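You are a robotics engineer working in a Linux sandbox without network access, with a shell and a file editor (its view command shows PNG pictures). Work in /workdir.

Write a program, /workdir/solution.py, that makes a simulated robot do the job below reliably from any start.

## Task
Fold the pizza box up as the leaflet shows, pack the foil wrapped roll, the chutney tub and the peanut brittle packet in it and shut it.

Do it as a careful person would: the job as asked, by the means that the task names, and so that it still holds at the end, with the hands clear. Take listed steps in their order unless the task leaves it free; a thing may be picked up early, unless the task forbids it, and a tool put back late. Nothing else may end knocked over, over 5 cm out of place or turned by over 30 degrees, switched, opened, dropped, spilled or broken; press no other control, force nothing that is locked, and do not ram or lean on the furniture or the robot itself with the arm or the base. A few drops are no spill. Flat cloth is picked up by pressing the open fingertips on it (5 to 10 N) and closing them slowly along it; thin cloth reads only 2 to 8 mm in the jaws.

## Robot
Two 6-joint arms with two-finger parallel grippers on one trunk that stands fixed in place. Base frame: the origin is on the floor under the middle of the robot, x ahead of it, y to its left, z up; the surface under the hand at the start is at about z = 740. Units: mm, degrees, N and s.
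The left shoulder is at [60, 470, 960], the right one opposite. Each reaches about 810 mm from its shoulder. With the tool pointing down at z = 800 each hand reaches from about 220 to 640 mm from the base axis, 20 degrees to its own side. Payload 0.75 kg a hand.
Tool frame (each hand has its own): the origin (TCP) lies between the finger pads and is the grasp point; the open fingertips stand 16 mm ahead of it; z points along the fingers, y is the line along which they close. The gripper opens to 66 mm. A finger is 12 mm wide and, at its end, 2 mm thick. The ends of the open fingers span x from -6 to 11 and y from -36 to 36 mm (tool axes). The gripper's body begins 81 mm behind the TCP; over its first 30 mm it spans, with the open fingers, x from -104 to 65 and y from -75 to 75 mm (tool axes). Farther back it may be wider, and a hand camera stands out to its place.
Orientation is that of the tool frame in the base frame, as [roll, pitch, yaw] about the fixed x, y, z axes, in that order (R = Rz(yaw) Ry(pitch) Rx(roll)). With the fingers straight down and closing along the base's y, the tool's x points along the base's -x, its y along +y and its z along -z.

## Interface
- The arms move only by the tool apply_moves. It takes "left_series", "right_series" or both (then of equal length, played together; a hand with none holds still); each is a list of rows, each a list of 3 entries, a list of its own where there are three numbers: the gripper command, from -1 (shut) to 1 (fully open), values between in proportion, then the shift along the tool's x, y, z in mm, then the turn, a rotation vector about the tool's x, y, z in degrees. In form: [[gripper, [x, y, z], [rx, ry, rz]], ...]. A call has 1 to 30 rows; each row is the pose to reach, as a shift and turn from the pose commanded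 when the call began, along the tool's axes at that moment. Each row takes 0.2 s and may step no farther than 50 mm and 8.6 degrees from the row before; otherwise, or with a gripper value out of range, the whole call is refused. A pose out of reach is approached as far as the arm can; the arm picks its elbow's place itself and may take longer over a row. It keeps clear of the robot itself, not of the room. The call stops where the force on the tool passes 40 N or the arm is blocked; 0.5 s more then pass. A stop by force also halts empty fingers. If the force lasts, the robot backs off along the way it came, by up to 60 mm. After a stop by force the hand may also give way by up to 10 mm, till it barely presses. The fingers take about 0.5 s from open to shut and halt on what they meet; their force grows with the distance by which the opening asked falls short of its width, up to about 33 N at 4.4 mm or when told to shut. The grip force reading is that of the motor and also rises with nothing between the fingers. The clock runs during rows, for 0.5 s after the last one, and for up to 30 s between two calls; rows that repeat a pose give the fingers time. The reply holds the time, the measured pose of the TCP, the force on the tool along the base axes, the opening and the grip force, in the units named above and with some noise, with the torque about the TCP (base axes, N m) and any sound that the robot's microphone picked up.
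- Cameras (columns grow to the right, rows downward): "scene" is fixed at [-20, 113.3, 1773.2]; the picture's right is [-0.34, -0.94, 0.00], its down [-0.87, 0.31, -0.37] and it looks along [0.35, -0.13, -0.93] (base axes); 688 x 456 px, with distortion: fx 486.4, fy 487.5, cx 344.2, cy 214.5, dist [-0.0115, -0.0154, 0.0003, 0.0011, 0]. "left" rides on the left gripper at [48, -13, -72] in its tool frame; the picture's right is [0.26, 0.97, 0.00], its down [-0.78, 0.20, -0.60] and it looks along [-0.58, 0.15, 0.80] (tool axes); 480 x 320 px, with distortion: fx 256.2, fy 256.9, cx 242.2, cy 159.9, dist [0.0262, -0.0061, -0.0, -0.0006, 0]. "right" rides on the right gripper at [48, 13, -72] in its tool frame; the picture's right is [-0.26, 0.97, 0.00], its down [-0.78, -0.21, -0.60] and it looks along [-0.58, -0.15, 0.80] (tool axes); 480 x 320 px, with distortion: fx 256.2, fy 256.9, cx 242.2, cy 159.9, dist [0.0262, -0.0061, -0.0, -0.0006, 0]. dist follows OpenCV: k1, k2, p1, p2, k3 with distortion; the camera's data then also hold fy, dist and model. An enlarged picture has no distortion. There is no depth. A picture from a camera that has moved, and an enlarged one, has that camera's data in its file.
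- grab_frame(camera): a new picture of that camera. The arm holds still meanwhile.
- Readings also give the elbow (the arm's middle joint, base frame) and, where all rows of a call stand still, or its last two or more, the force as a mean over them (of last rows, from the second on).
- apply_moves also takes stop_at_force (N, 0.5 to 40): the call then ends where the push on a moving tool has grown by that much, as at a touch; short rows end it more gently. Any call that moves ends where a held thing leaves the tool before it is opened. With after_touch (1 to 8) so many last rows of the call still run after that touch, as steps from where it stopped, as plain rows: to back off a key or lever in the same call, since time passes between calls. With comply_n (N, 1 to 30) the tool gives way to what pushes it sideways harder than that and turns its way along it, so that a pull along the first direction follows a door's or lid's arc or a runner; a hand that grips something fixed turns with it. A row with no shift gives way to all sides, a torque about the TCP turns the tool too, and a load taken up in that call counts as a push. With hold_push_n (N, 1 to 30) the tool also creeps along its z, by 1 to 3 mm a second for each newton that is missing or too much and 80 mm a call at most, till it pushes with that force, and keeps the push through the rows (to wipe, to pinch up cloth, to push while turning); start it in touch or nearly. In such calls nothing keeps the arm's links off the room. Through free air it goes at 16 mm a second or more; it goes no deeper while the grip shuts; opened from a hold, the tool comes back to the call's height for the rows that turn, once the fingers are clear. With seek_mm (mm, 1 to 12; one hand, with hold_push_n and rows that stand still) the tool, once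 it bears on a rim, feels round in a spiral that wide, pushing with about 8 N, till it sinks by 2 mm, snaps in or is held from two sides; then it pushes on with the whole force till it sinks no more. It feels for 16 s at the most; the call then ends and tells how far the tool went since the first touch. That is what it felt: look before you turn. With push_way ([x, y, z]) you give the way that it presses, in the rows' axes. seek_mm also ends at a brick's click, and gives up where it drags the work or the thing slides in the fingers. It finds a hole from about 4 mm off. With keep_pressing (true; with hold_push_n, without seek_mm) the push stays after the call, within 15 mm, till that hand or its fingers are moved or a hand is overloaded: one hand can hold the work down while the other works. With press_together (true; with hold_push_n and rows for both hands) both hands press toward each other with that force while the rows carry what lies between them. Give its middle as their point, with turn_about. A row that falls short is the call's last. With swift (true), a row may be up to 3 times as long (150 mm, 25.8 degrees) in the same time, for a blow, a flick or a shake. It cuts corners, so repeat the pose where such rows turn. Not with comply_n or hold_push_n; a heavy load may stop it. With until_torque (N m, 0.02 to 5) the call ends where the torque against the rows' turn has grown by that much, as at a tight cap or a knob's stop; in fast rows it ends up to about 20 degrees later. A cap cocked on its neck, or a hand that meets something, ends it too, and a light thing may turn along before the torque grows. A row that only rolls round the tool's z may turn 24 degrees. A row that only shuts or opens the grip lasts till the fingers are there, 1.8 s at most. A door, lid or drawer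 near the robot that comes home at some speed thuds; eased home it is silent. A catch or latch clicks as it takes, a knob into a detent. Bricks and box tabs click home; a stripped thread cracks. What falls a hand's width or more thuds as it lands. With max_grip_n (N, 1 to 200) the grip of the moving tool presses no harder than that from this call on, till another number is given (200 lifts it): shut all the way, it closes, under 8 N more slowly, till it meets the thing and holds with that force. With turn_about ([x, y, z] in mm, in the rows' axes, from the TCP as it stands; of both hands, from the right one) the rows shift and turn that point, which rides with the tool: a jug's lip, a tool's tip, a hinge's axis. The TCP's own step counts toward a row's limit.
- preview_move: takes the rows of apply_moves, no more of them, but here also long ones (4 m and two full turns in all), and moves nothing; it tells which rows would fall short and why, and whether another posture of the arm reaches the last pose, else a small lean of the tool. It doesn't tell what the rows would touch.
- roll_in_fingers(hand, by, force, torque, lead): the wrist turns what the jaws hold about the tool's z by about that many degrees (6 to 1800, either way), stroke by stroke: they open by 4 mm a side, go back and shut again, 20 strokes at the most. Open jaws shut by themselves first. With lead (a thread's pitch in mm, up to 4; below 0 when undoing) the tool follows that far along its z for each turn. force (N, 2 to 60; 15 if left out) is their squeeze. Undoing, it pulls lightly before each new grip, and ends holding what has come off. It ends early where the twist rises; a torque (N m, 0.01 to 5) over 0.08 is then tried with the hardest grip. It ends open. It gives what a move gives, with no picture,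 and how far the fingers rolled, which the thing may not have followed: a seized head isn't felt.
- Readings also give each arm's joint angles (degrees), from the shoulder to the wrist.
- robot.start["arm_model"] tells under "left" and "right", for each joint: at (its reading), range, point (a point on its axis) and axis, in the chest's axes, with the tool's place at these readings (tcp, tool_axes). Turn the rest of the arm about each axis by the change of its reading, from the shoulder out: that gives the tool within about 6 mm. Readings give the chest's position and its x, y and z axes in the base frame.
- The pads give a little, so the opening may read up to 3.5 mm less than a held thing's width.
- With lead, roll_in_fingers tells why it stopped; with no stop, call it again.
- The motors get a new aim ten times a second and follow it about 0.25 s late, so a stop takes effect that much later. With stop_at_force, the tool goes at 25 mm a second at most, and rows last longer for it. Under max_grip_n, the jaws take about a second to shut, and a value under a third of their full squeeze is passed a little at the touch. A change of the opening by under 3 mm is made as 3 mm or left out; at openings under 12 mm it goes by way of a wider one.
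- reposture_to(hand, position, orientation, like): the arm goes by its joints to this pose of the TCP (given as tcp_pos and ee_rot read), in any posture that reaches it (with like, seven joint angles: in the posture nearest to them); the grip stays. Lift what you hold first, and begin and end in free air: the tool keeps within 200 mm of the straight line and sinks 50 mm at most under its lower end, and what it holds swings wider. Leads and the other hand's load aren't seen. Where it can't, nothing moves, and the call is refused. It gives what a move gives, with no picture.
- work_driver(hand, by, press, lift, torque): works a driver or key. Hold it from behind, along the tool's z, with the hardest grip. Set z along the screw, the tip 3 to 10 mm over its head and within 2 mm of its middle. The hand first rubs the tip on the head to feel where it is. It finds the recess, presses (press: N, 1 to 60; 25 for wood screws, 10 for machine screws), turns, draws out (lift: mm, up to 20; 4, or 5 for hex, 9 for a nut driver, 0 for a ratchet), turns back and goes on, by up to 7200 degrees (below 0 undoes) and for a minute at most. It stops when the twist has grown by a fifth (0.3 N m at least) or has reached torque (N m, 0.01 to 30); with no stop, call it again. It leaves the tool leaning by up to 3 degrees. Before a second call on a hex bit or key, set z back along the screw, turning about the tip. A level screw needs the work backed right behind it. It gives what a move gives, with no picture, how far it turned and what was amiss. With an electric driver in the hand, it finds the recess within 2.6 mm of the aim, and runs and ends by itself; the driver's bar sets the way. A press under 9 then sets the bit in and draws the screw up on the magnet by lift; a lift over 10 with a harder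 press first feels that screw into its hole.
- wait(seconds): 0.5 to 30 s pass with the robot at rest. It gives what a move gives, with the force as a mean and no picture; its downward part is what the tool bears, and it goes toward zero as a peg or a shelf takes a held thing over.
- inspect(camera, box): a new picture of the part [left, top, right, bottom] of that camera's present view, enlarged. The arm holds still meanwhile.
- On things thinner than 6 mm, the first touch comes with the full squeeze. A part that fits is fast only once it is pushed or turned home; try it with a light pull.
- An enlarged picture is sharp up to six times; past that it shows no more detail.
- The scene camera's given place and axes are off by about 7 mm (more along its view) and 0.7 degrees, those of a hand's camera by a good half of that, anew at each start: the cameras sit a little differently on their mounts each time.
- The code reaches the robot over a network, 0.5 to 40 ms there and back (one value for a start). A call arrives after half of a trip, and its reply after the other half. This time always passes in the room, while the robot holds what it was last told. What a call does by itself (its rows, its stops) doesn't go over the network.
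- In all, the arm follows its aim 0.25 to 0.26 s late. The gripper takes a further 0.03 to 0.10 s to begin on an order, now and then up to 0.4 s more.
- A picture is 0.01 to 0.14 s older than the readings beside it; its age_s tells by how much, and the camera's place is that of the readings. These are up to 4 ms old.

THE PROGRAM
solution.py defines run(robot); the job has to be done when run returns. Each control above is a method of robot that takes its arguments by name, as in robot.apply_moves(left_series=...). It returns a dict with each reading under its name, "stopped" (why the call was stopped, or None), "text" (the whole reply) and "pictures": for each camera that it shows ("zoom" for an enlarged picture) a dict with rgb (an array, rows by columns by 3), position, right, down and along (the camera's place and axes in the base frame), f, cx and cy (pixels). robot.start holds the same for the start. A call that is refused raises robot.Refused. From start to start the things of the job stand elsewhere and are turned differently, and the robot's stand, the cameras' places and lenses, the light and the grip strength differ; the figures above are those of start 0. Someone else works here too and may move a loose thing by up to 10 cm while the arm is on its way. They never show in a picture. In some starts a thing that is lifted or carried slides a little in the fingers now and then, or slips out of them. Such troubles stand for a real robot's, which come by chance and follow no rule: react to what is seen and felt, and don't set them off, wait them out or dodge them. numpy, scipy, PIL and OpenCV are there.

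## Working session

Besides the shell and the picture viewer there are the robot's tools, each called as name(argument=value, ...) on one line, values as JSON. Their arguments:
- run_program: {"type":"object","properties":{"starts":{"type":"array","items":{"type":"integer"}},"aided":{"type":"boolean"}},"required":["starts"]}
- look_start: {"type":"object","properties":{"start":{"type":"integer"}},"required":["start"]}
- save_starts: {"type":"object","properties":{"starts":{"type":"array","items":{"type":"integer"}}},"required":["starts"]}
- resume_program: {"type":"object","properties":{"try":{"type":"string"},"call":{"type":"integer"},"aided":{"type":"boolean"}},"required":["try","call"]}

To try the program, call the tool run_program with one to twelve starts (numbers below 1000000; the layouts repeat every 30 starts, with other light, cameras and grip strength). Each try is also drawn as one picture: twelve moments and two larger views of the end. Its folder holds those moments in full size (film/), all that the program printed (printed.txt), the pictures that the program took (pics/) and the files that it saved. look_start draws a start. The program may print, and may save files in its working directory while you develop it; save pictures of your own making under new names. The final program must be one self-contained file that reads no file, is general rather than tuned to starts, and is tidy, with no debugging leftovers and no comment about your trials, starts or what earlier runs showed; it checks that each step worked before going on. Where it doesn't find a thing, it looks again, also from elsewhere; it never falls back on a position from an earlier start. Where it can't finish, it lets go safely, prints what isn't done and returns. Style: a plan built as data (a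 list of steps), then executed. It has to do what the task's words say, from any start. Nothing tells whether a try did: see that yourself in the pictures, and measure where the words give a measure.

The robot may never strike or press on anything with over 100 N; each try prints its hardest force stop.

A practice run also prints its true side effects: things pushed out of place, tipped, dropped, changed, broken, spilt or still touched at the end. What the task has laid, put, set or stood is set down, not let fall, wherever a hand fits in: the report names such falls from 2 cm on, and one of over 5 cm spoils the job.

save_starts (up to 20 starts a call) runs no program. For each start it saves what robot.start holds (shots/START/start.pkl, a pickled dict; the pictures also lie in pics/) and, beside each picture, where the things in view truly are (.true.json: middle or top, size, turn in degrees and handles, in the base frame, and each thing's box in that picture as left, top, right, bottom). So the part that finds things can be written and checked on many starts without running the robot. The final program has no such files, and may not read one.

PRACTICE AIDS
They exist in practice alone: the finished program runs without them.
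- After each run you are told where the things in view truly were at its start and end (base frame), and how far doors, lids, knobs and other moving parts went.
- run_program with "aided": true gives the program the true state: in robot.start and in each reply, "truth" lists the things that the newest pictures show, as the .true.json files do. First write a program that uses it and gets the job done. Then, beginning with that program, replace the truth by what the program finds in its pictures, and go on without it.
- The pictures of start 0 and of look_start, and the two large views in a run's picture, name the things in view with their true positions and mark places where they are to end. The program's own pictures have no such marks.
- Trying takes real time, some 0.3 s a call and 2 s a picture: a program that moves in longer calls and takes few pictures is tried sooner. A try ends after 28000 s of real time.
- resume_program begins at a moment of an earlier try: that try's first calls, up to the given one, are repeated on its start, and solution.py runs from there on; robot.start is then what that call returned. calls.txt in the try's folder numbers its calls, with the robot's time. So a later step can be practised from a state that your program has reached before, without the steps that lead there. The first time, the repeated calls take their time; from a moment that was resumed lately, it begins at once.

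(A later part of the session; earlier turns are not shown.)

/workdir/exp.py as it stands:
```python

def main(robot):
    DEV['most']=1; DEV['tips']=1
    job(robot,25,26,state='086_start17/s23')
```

```bash
cd /workdir && cat x.sh final.sh mk.sh && wc -l src/*.py
```

```text
# usage: x.sh first last [state] [most] [tips]
cd /workdir; S=None; [ -n "$3" ] && [ "$3" != "-" ] && S="'$3'"
printf "\ndef main(robot):\n    DEV['most']=${4:-1}; DEV['tips']=${5:-1}\n    job(robot,$1,$2,state=$S)\n" > exp.py; sh mk.sh
# builds the stripped, final solution.py
cd /workdir; cat src/[a-e]_*.py | grep -vE "^\s*(tips|watch|looked|calibrated|spotted|begin|troubled|note)\(" > solution.py; python3 -m py_compile solution.py; python3 -m pyflakes solution.py 2>/dev/null; wc -l solution.py
cd /workdir; cat src/[a-c]_*.py $(ls src/d_*.py src/e_*.py 2>/dev/null) src/dev.py ${1:-exp.py} > solution.py; python3 -m py_compile solution.py
  227 src/a_geom.py
  439 src/b_vision.py
  272 src/c_motion.py
  401 src/d_fold.py
  133 src/dev.py
  542 src/e_job.py
 2014 total
```

```bash
cd /workdir && cat src/e_job.py
```

```text
# ---------------------------------------------------------------- the job

# Where the box may lie for a piece of work, so that the hands reach it and clear the robot's plate: the least, best
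# and most x of its middle line at the station worked on, and the same for the y of its floor.
Berth = namedtuple("Berth", "station x y")
BERTHS = {
    "inner": Berth(0, (345, 375, 382), (-88, -77, -62)),
    "near side": Berth(0, (367, 377, 394), (-110, -77, -55)),
    "far side": Berth(-30, (325, 372, 388), (-110, -74, -62)),
    "ears": Berth(0, (352, 366, 380), (-88, -72, -50)),
    "front": Berth(60, (355, 367, 379), (-86, -72, -58)),
    "near wing": Berth(-245, (366, 375, 387), (50, 61, 78)),
    "far wing": Berth(-245, (325, 368, 388), (42, 56, 75)),
    "flap": Berth(-245, (335, 370, 388), (42, 52, 78)),
    "lid": Berth(-220, (360, 371, 388), (32, 42, 55)),
}
PARKED = 182.0      # items beyond this y are out of the way
GENTLE = 5          # N of grip on the food
SPACES = {ROLL: (0, -40, 0), TUB: (36, 24, 0), PACKET: (-35, 24, 90)}      # x, y and turn in the box
SEARCH = (400, 130), (400, 330), (270, 250), (530, 230), (280, 40), (520, 20), (400, -90)
TRAY = {"near side": 89.5, "far side": 89.5, "front": 89.5, "top": 90, "inner": 90,
        "near front ear": 90, "far front ear": 90}
LID_UP = (35, 0), (50, 0), (70, 4), (88, 10)
LID_DOWN = (90, 25, -270), (90, 40, -250), (90, 52, -232), (90, 64, -218)


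def footprint(item, where, ends=0.0, sides=0.0):
    length, breadth = item.size[0] / 2 + ends, item.size[1] / 2 + sides
    return apply(where, [(length, breadth, 0), (-length, breadth, 0), (-length, -breadth, 0), (length, -breadth, 0)])


def turned(where, turns):
    return [where @ pose(R=spin(Z, turn)) for turn in turns]


def holds(most_lean):
    """Tool poses, in an item's frame, with the jaws across it; the plainest first."""
    ways = product((0, 15, -15, 30, -30, 40, -40), (0, 12, -12, 20, -20))
    for lean, tilt in sorted(ways, key=lambda way: abs(way[0]) + 2 * abs(way[1])):
        if abs(lean) <= most_lean:
            R = spin(Y, lean) @ spin(X, tilt) @ DOWN
            yield finger(R, vec(0, 0, 13 + abs(tilt) / 3 + abs(lean) / 20) + 7 * R[:, 2])


def clearance(tool, opening, obstacles):
    """The least gap between these points and the wedge that the fingers span."""
    x, y, z = apply(inv(tool), obstacles).T
    back = TIP[2] - z
    return np.max([abs(x - TIP[0]) - 5 - 0.36 * back, abs(y) - opening / 2 - 2 - 0.31 * back, -back], axis=0).min(initial=99)


# How to move an item: its pose, the hold on it, the opening with which the fingers come down, and its new pose.
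Way = namedtuple("Way", "where hold opening target")
Held = namedtuple("Held", "taken_at width")


class Worker(Folder):
    """The steps. Each makes one attempt, begins and ends with the hands at rest, and tells whether it worked."""

    def __init__(self, robot):
        super().__init__(robot)
        self.locked, self.held, self.dropped = False, None, False
        self.outcomes, self.leeway = [], np.zeros(3)

    def angle(self, crease):
        return self.belief.angles[crease]

    def foresee(self, *outcomes):
        """Note what the next stroke may make of the creases, the likeliest first: angles, or angles with spreads."""
        self.outcomes = outcomes

    def look(self, close=None, shift=6):
        """Find the box anew, and tell from the foreseen outcomes the one that has come about.
        close: a hand and the y, in the box, at which its camera is to look too."""
        belief, views = self.belief, []
        belief.loosen(shift, shift / 3)
        if close:
            hand, y = close
            R = belief.box[:3, :3] @ leaning(hand, 10)
            views = [view for view in [self.view_from(hand, apply(belief.box, (0, y, 25)), R, 260)] if view]
            self.rest(hand)
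        before = belief.x, belief.P
        for wide in (False, True):
            scene = self.picture("scene") if wide else self.enlarged(belief.outline(), 15 + shift)
            results = []
            for rank, guess in enumerate(self.outcomes or [{}]):
                belief.x, belief.P = before[0].copy(), before[1].copy()
                for crease, angle in guess.items():
                    belief.expect(crease, *np.r_[angle, 8][:2])
                belief.find_box(scene, range(-45, 46, 3) if wide else range(-shift // 6 * 3, shift // 2 + 1, 3))
                fits = [belief.see_box(view, 10) for view in [scene] + views]
                results.append((np.mean(fits) - 0.01 * rank, fits, belief.x, belief.P))
            _, fits, belief.x, belief.P = max(results, key=lambda result: result[0])
            looked(self, [scene] + views, before, self.outcomes, results)
            if fits[0] > 0.5:
                self.outcomes = []
                return
        raise Trouble("the box is not in sight")

    def find_blank(self):
        self.rest(*HANDS)
        self.overview = self.picture("scene")
        self.belief.put(pose((370, -100, TABLE)))
        if self.belief.find_box(self.overview, range(-180, 180, 3)) < 0.45:
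            return False
        self.leaflet = leaflet_points(self.overview, self.belief.eye(self.overview))
        self.look(shift=12)
        return True

    def calibrate(self, views):
        """Look at the blank with both hands' cameras, which tells the errors of the arms and of all cameras."""
        good = dict.fromkeys(HANDS, 0)
        for hand, y in (("left", 120), ("right", -140)):
            s = SIDE[hand]
            for turn, lean in views:
                R = spin(X, -s * lean) @ spin(Z, -s * turn) @ DOWN
                view = self.view_from(hand, np.maximum(apply(self.belief.box, (0, y, 0)), (330, -400, 0)), R)
                if view:
                    self.belief.see_fingers(view, self.read(hand))
                    before = self.belief.x.copy(), self.belief.P.copy()
                    fit = self.belief.see_box(view, 30)
                    calibrated(self, view, before, fit)
                    if fit < 0.6:
                        self.belief.x, self.belief.P = before
                    good[hand] += fit >= 0.6
            self.rest(hand)
        self.look()
        self.leaflet = leaflet_points(self.overview, self.belief.eye(self.overview))
        return min(good.values()) >= 2

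    # ------------------------------------------------------------ items

    def survey(self):
        """A fresh picture of the whole table, and the items seen in it."""
        view = self.overview = self.picture("scene")
        found = {item: spot(item, view, self.belief.eye(view)) for item in ITEMS}
        return {item: where for item, where in found.items() if where is not None}

    def locate(self, item):
        """Where an item is, and where the others are; if need be the hand's camera searches the table."""
        found = self.survey()
        if item not in found:
            glimpse = spot(item, self.overview, self.belief.eye(self.overview), roughly=True)
            for x, y in SEARCH if glimpse is None else [glimpse[:2, 3]]:
                view = self.view_from("left", vec(x, y, TABLE), spin(X, -10) @ spin(Z, -30) @ DOWN, 320)
                where = view and spot(item, view, self.belief.eye(view))
                if where is not None or glimpse is not None:
                    found[item] = glimpse if where is None else where
                    break
            self.rest("left")
        if item not in found:
            raise Trouble(f"the {item.name} is not in sight")
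        return found.pop(item), found

    def obstacles(self, others):
        """Points along the raised edges of the box and the upper edges of the other items."""
        edges = apply(self.belief.box, placed_edges(panel_poses(self.belief.angles))[0])
        tops = [footprint(item, pose(item.size[2] * Z) @ where) for item, where in others.items()]
        return np.vstack([edges[edges[:, 2] > TABLE + 15]]
                         + [np.linspace(a, b, 24) for top in tops for a, b in zip(top, np.roll(top, 1, 0))])

    def way_to_carry(self, item, where, others, targets, most_lean):
        """The plainest way, with room for the fingers, for the left hand to take an item to one of the targets."""
        obstacles, breadth = self.obstacles(others), item.size[1]
        takes = product(holds(most_lean), (min(JAW, breadth + 22), breadth + 10),
                        turned(where, range(0, 360, 30 if item is TUB else 180)))
        for hold, opening, option in sorted(takes, key=lambda t: -min(4, clearance(t[2] @ t[0], t[1], obstacles))):
            if self.can("left", option @ hold, pose(70 * Z) @ option @ hold):
                for target in targets:
                    if (gap(option, target)[1] < 110 and clearance(target @ hold, breadth + 6, obstacles) > 0
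                            and self.can("left", *[blend(option, target, t) @ hold for t in (0, 0.5, 1)])):
                        return Way(option, hold, opening, target)
        return None

    def look_at(self, item, where, hold):
        """The item's pose as the hand's camera sees it from just above the hold, turned as little as may be."""
        for distance, turn, roughly in ((200, 0, False), (250, 15, False), (220, -20, False), (230, 0, True)):
            view = self.view_from("left", where[:3, 3] + 15 * Z, spin(Z, turn) @ (where @ hold)[:3, :3], distance)
            seen = view and spot(item, view, self.belief.eye(view), roughly)
            spotted(self, item, view, where, seen)
            if seen is not None:
                options = [pose(seen[:3, 3], where[:3, :3])] if item is TUB else turned(seen, (0, 180))
                return min(options, key=lambda option: gap(option, where)[1])
        raise Trouble(f"the {item.name} is not where it was")

    def route(self, start, target):
        """Poses for an item on its way: low, but over the box's walls where it comes near them."""
        stops = [blend(start, target, share) for share in np.linspace(0, 1, 9)]
        near = [self.locked and gap(stop, self.belief.box)[0] < 185 for stop in stops]
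        return [pose((68 if any(near[max(0, i - 1):i + 2]) else 32) * Z) @ stop for i, stop in enumerate(stops)]

    def carry(self, item, way):
        """Take an item and set it down at its target."""
        seen, hold = self.look_at(item, way.where, way.hold), way.hold
        if gap(seen, way.where)[0] > 25:
            raise Trouble(f"the {item.name} has been moved")
        self.go("left", To(pose(60 * Z) @ seen @ hold, way.opening), To(seen @ hold @ pose(-25 * Z)), max_grip_n=GENTLE)
        self.settle("left")
        self.go("left", To(seen @ hold), pace=8)
        self.settle("left", 2)
        self.go("left", To(jaw=0), To(), To())
        tips(self, 'left', 'took')
        if not item.size[2] - 6 < self.width("left") < item.size[1] + 5:
            raise Trouble(f"the fingers missed the {item.name}")
        self.held = Held(seen @ hold, self.width("left"))
        path = [To(stop @ hold) for stop in self.route(seen, way.target)]
        self.go("left", *path, To(pose(12 * Z) @ way.target @ hold), pace=20, carrying=True)
        self.settle("left", 2, carrying=True)
        self.set_down(way.target @ hold)
        self.rest("left")

    def set_down(self, goal):
        self.go("left", To(pose(-1 * Z) @ goal), To(), pace=4, carrying=True)
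        tips(self, 'left', 'down')
        if not self.is_holding():
            raise Trouble("what was carried has slipped from the fingers")
        self.go("left", To(jaw=self.held.width + 10), To(), To(), To())
        self.held, self.dropped = None, False
        self.go("left", To(self.goal("left") @ pose(-25 * Z)), pace=10)
        self.go("left", self.raised("left", 0, 0, 50))

    def is_holding(self):
        return self.width("left") > self.held.width - 8

    def parking_places(self, item, where):
        """Free places beside the working place, the nearest first."""
        step, view = 4.0, self.overview
        free = is_table(*view.from_above(self.belief.eye(view), TABLE, step)).astype(np.uint8)
        cv2.fillConvexPoly(free, cells(footprint(item, where, 16, 16), step).round().astype(np.int32), 1)
        found = []
        for room in (30, 18):
            for turn in range(0, 90 if item is TUB else 180, 45):
                lying = pose(R=spin(Z, turn))
                corners = footprint(item, lying, room if item is TUB else 10, room)[:, 1::-1] / step + 25
                stencil = cv2.fillConvexPoly(np.zeros((51, 51), np.uint8), corners.round().astype(np.int32), 1)
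                points = places(cv2.erode(free, stencil, borderValue=0), step)
                points = points[(points[:, 1] + footprint(item, lying)[:, 1].min() > PARKED + 6) & (points[:, 0] > 270)
                                & (np.linalg.norm(points - self.chains["left"].points[1][:2], axis=1) < 550)]
                if len(points):
                    costs = np.linalg.norm(points - where[:2, 3], axis=1) + 10 * (30 - room)
                    found.append((costs.min(), *points[costs.argmin()], turn))
        return [place for _, x, y, turn in sorted(found)
                for place in turned(pose((x, y, TABLE)), range(turn, turn + 360, 90 if item is TUB else 180))]

    def park(self, item, where, others):
        way = self.way_to_carry(item, where, others, self.parking_places(item, where), 40)
        if way is None:
            raise Trouble(f"there is no way to put the {item.name} aside")
        self.carry(item, way)

    def clear_away(self, item):
        """See to it that an item lies outside the working place."""
        for last in (False, True):
            where, others = self.locate(item)
            corners = footprint(item, where)
            if corners[:, 1].min() > PARKED - 6 * last or corners[:, 0].min() > 545:
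                return True
            if not last:
                self.park(item, where, others)
        return False

    def is_packed(self, item, where):
        inside = apply(inv(self.belief.box), footprint(item, where, *[-8 * (item is TUB)] * 2))
        return np.all(inside[:, :2] > (-72, -78)) and np.all(inside[:, :2] < (72, 70))

    def recover(self, item):
        """Put an item that has slipped from the fingers aside. If it lies against the box, slide that away first."""
        offset = apply(inv(self.belief.box), self.locate(item)[0][:3, 3])
        wall = np.abs(offset).argmax()
        if 85 < abs(offset[wall]) < 135:
            self.drag("left", self.belief.box @ pose(-55 * np.sign(offset[wall]) * np.eye(3)[wall]))
            self.rest("left")
            self.look(shift=30)
        self.park(item, *self.locate(item))

    def pack(self, item):
        if self.dropped:
            self.recover(item)
        self.place_box("lid")
        where, others = self.locate(item)
        x, y, turn = SPACES[item]
        way = self.way_to_carry(item, where, others, turned(self.belief.box @ pose((x, y, CARD)), (turn, turn + 180)), 15)
        if way is None:
            self.park(item, where, others)
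            return False
        self.carry(item, way)
        self.look()
        return self.is_packed(item, self.locate(item)[0])

    # ------------------------------------------------------------ the box

    def place_box(self, work):
        """Bring the box to where the hands have room for the work: between the robot's plate and the leaflet."""
        station, across, along = BERTHS[work]
        (least, x, most), (low, y, high) = np.array([across, along]) + self.leeway[:2, None]
        if work.startswith("far"):
            most = min(most, self.leaflet_foot(y + FOLDS[work].station - 110, y + FOLDS[work].station + 30) - 160)
        target = pose((min(x, most - 7), y, TABLE))
        for _ in range(5):
            B, turn = self.belief.box, abs(np.degrees(self.belief.x[Belief.BOX][5]))
            if least <= apply(B, station * Y)[0] <= most and low <= B[1, 3] <= high and turn < 5:
                return True
            if self.locked:
                self.slide_by_front("left", target)
            else:
                self.drag("right", blend(B, target, min(1, 45 / max(1, turn))))
            self.rest(*HANDS)
            self.look(shift=30)
        raise Trouble("the box does not slide into place")

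    def move_on(self):
        """Slide the box to where the left hand reaches its lid."""
        return all(self.clear_away(item) for item in ITEMS) and self.place_box("near wing")

    def start_edge(self, name):
        edge = EDGES[name]
        for _ in range(5):
            if self.angle(name) >= edge.enough:
                break
            self.place_box(name)
            self.foresee({name: (self.angle(name) + 8, 10)})
            self.lift_edge(name)
            self.look((edge.hand, self.crease_y(name)))
        return self.angle(name) >= edge.enough

    def crease_y(self, name):
        return PANELS[name][1][1] * 1.08 or EDGES[name].station

    def fold_up(self, name):
        if not self.start_edge(name):
            return False
        fold = FOLDS[name]
        self.place_box(name)
        self.pin("left", *fold.pin)
        self.look(shift=3)
        self.foresee(*[{name: angle} for angle in (fold.rest, self.angle(name), 35, 60)])
        self.press_over("right", name)
        self.rest("right")
        self.unpin("left")
        self.rest("left")
        self.look(("right", self.crease_y(name)))
        return self.angle(name) > fold.rest - 7

    def fold_ears(self, end):
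        hand, (spot, lean) = ("left", ((0, -28), 20)) if end == "front" else ("right", ((0, 45), 45))
        ears = {s: f"{SIDES[s]} {end} ear" for s in SIDES}
        self.place_box("ears")
        self.pin(OTHER[hand], spot, lean)
        self.look(shift=3)
        sides = {name + " side": (self.angle(name + " side"), 3) for name in SIDES.values()}
        self.foresee(*[{ears[1]: (far, 4), ears[-1]: (near, 4), **sides} for far, near in product((85, 5, 45), repeat=2)])
        for s, ear in ears.items():
            if self.angle(ear) < 70:
                self.fold_ear(hand, s)
        self.rest(hand)
        self.unpin(OTHER[hand])
        self.rest(OTHER[hand])
        self.look((hand, SIDE[hand] * 105))
        return min(self.angle(ear) for ear in ears.values()) > 70

    def bend_front(self):
        """Give the creases of the front wall and its inner wall a lasting bend."""
        self.place_box("front")
        if self.angle("front") < 5:
            self.pin("right", (0, -28), 20)
            self.look(shift=3)
            inner = self.angle("inner")
            self.foresee(dict(front=20, inner=max(inner, 20)), dict(front=(1, 2), inner=inner), dict(front=35, inner=inner))
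            self.loosen_front("left")
            self.rest("left")
            self.unpin("right")
            self.rest("right")
            self.look()
        if self.angle("front") >= 5 and self.angle("inner") < 70:
            self.foresee(*[dict(front=8, top=(2, 2), inner=inner) for inner in (83, 55, self.angle("inner"))])
            self.pin("right", (0, 102), 45, 0)
            self.curl_inner("left")
            self.rest("left")
            self.unpin("right")
            self.rest("right")
            self.look(("left", 150))
        return self.angle("front") >= 5 and self.angle("inner") >= 70

    def front_up(self):
        self.place_box("front")
        self.pin("right", (0, -28), 20)
        self.look(shift=3)
        self.foresee(dict(front=49), dict(front=self.angle("front")), dict(front=28))
        self.raise_front("left")
        self.look(("left", 120), 3)
        self.unpin("right")
        self.rest("right")
        return self.angle("front") > 38

    def lock_front(self):
        if not self.locked:
            self.place_box("front")
            self.look(shift=3)
        self.foresee({name: (angle, 0.5) for name, angle in TRAY.items()}, dict(front=55, top=40, inner=90),
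                     dict(front=50, top=(5, 4), inner=85))
        if not self.locked:
            self.hold_sides("right")
            self.roll_front("left")
            self.unpin("right")
            self.locked = self.press_rim("right")
            self.rest("right")
            self.go("left", To(jaw=30), To(push=FREE), To(), self.raised("left", 0, 0, 70))
        self.look(("left", 100))
        self.locked = self.locked and self.angle("front") > 85
        return self.locked

    def back_up(self):
        self.place_box("lid")
        self.pin("left", (0, 10), 20)
        self.look(shift=3)
        if self.angle("back") < 12:
            self.foresee(dict(back=18, lid=(-1, 2)), dict(back=(0, 1), lid=(0, 1)))
            self.lift_lid("right")
            self.rest("right")
            self.look(shift=3)
        if self.angle("back") >= 12:
            self.foresee(dict(back=42, lid=(0, 4)), dict(back=self.angle("back")))
            self.push_lid("right", LID_UP)
            self.dwell()
            self.go("right", *[self.on_lid("right", back, 2) for back in (70, 50, 38)], pace=14)
            self.go("right", self.on_lid("right", 38, 2, -350), self.raised("right", 0, -90, 90))
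            self.rest("right")
        self.unpin("left")
        self.rest("left")
        self.look(shift=3)
        return self.angle("back") > 30

    def shut(self):
        self.place_box("lid")
        self.hold_rim("left")
        self.look(shift=3)
        ajar = dict(back=53, lid=57, flap=self.angle("flap")), {name: self.angle(name) for name in ("back", "lid")}
        self.foresee(dict(back=(90, 1), lid=(62, 4)), *ajar)
        self.push_lid("right", LID_UP + LID_DOWN)
        self.go("left", To(push=FREE), self.raised("left", 0, 0, 5), pace=8)
        self.go("left", self.raised("left", 0, 70, 10), self.raised("left", 0, 180, 140))
        self.look(shift=4)
        self.foresee(dict(back=(88, 2), lid=(92, 3), flap=(88, 1)), *ajar, dict(back=85, lid=75, flap=(90, 3)))
        self.tuck_flap()
        self.rest(*HANDS)
        self.dwell(5)
        self.look(("left", 40))
        return self.is_shut()

    def is_shut(self):
        return self.angle("back") > 83 and self.angle("back") + self.angle("lid") > 176

    def seat_tabs(self):
        """The front wall's tabs ease up in their slots as the box is handled; press them home."""
        seated = self.seat_rim("left")
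        self.rest("left")
        self.look(shift=3)
        return seated

    def finish(self):
        if not self.is_shut() and not self.shut():
            return False
        self.foresee(*[dict(back=(back, 2), lid=(lid, 3)) for back, lid in ((88, 92), (85, 75), (53, 57))])
        return self.seat_tabs() and self.is_shut()

    def withdraw(self):
        """After trouble: put back what is held, let go of the card and clear the hands."""
        if self.held and self.is_holding():
            taken_at = self.held.taken_at
            self.go("left", self.raised("left", 0, 0, taken_at[2, 3] + 68 - self.goal("left")[2, 3]),
                    To(pose(68 * Z) @ taken_at), To(pose(10 * Z) @ taken_at), pace=16)
            self.set_down(taken_at)
        self.held, self.dropped = None, self.dropped or self.held is not None
        for hand in HANDS[::-1]:
            if self.goal(hand)[2, 3] < TABLE + 150:
                back = self.drawn_in(hand, self.goal(hand) @ pose(-70 * Z))
                self.go(hand, To(jaw=min(JAW, self.width(hand) + 12), push=FREE), To(), To(back), pace=14)
            self.rest(hand)


Step = namedtuple("Step", "what do arguments tries")
PLAN = [
    Step("find the blank", Worker.find_blank, (), 3),
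    Step("check the arms against the cameras", Worker.calibrate, ([(60, 0), (90, 25), (0, 10)],), 3),
    *[Step(f"put the {item.name} out of the way", Worker.clear_away, (item,), 5) for item in ITEMS],
    Step("slide the blank into place", Worker.place_box, ("inner",), 3),
    Step("check the arms at the working place", Worker.calibrate, ([(90, 35), (140, 10), (0, 25)],), 3),
    Step("loosen the inner wall", Worker.start_edge, ("inner",), 3),
    Step("fold the near side up", Worker.fold_up, ("near side",), 4),
    Step("fold the far side up", Worker.fold_up, ("far side",), 4),
    Step("turn the back ears in", Worker.fold_ears, ("back",), 3),
    Step("turn the front ears in", Worker.fold_ears, ("front",), 3),
    Step("bend the creases of the front wall", Worker.bend_front, (), 4),
    Step("fold the front wall up", Worker.front_up, (), 3),
    Step("fold the inner wall down into its slots", Worker.lock_front, (), 4),
    Step("press its tabs home", Worker.seat_tabs, (), 3),
    Step("slide the box on", Worker.move_on, (), 5),
    Step("fold the near wing in", Worker.fold_up, ("near wing",), 4),
    Step("fold the far wing in", Worker.fold_up, ("far wing",), 4),
    Step("fold the flap in", Worker.fold_up, ("flap",), 4),
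    Step("press the tabs home again", Worker.seat_tabs, (), 3),
    Step("fold the back wall up", Worker.back_up, (), 3),
    *[Step(f"pack the {item.name}", Worker.pack, (item,), 6) for item in ITEMS],
    Step("shut the lid", Worker.shut, (), 4),
    Step("press the shut box's tabs home", Worker.finish, (), 3),
]


def attempt(worker, step):
    """Make a step's attempts; gives None if one worked, else what went wrong last."""
    worker.leeway = np.zeros(3)
    for _ in range(step.tries):
        begin(worker, step)
        try:
            if step.do(worker, *step.arguments):
                return None
            trouble = "it did not come out right"
        except Trouble as error:
            trouble = str(error)
            troubled(worker, error)
            if isinstance(error, OutOfReach):
                worker.leeway += 10 * error.remedy
            try:
                worker.withdraw()
                worker.look(shift=30)
            except Trouble as error:
                trouble += f"; then {error}"
                troubled(worker, error)
    return trouble


def run(robot):
    worker = Worker(robot)
    for i, step in enumerate(PLAN):
        trouble = attempt(worker, step)
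        if trouble:
            print(f"Could not {step.what}: {trouble}.")
            print("Not done:", "; ".join(left.what for left in PLAN[i:]))
            return
    print("The box is folded, packed and shut.")
```

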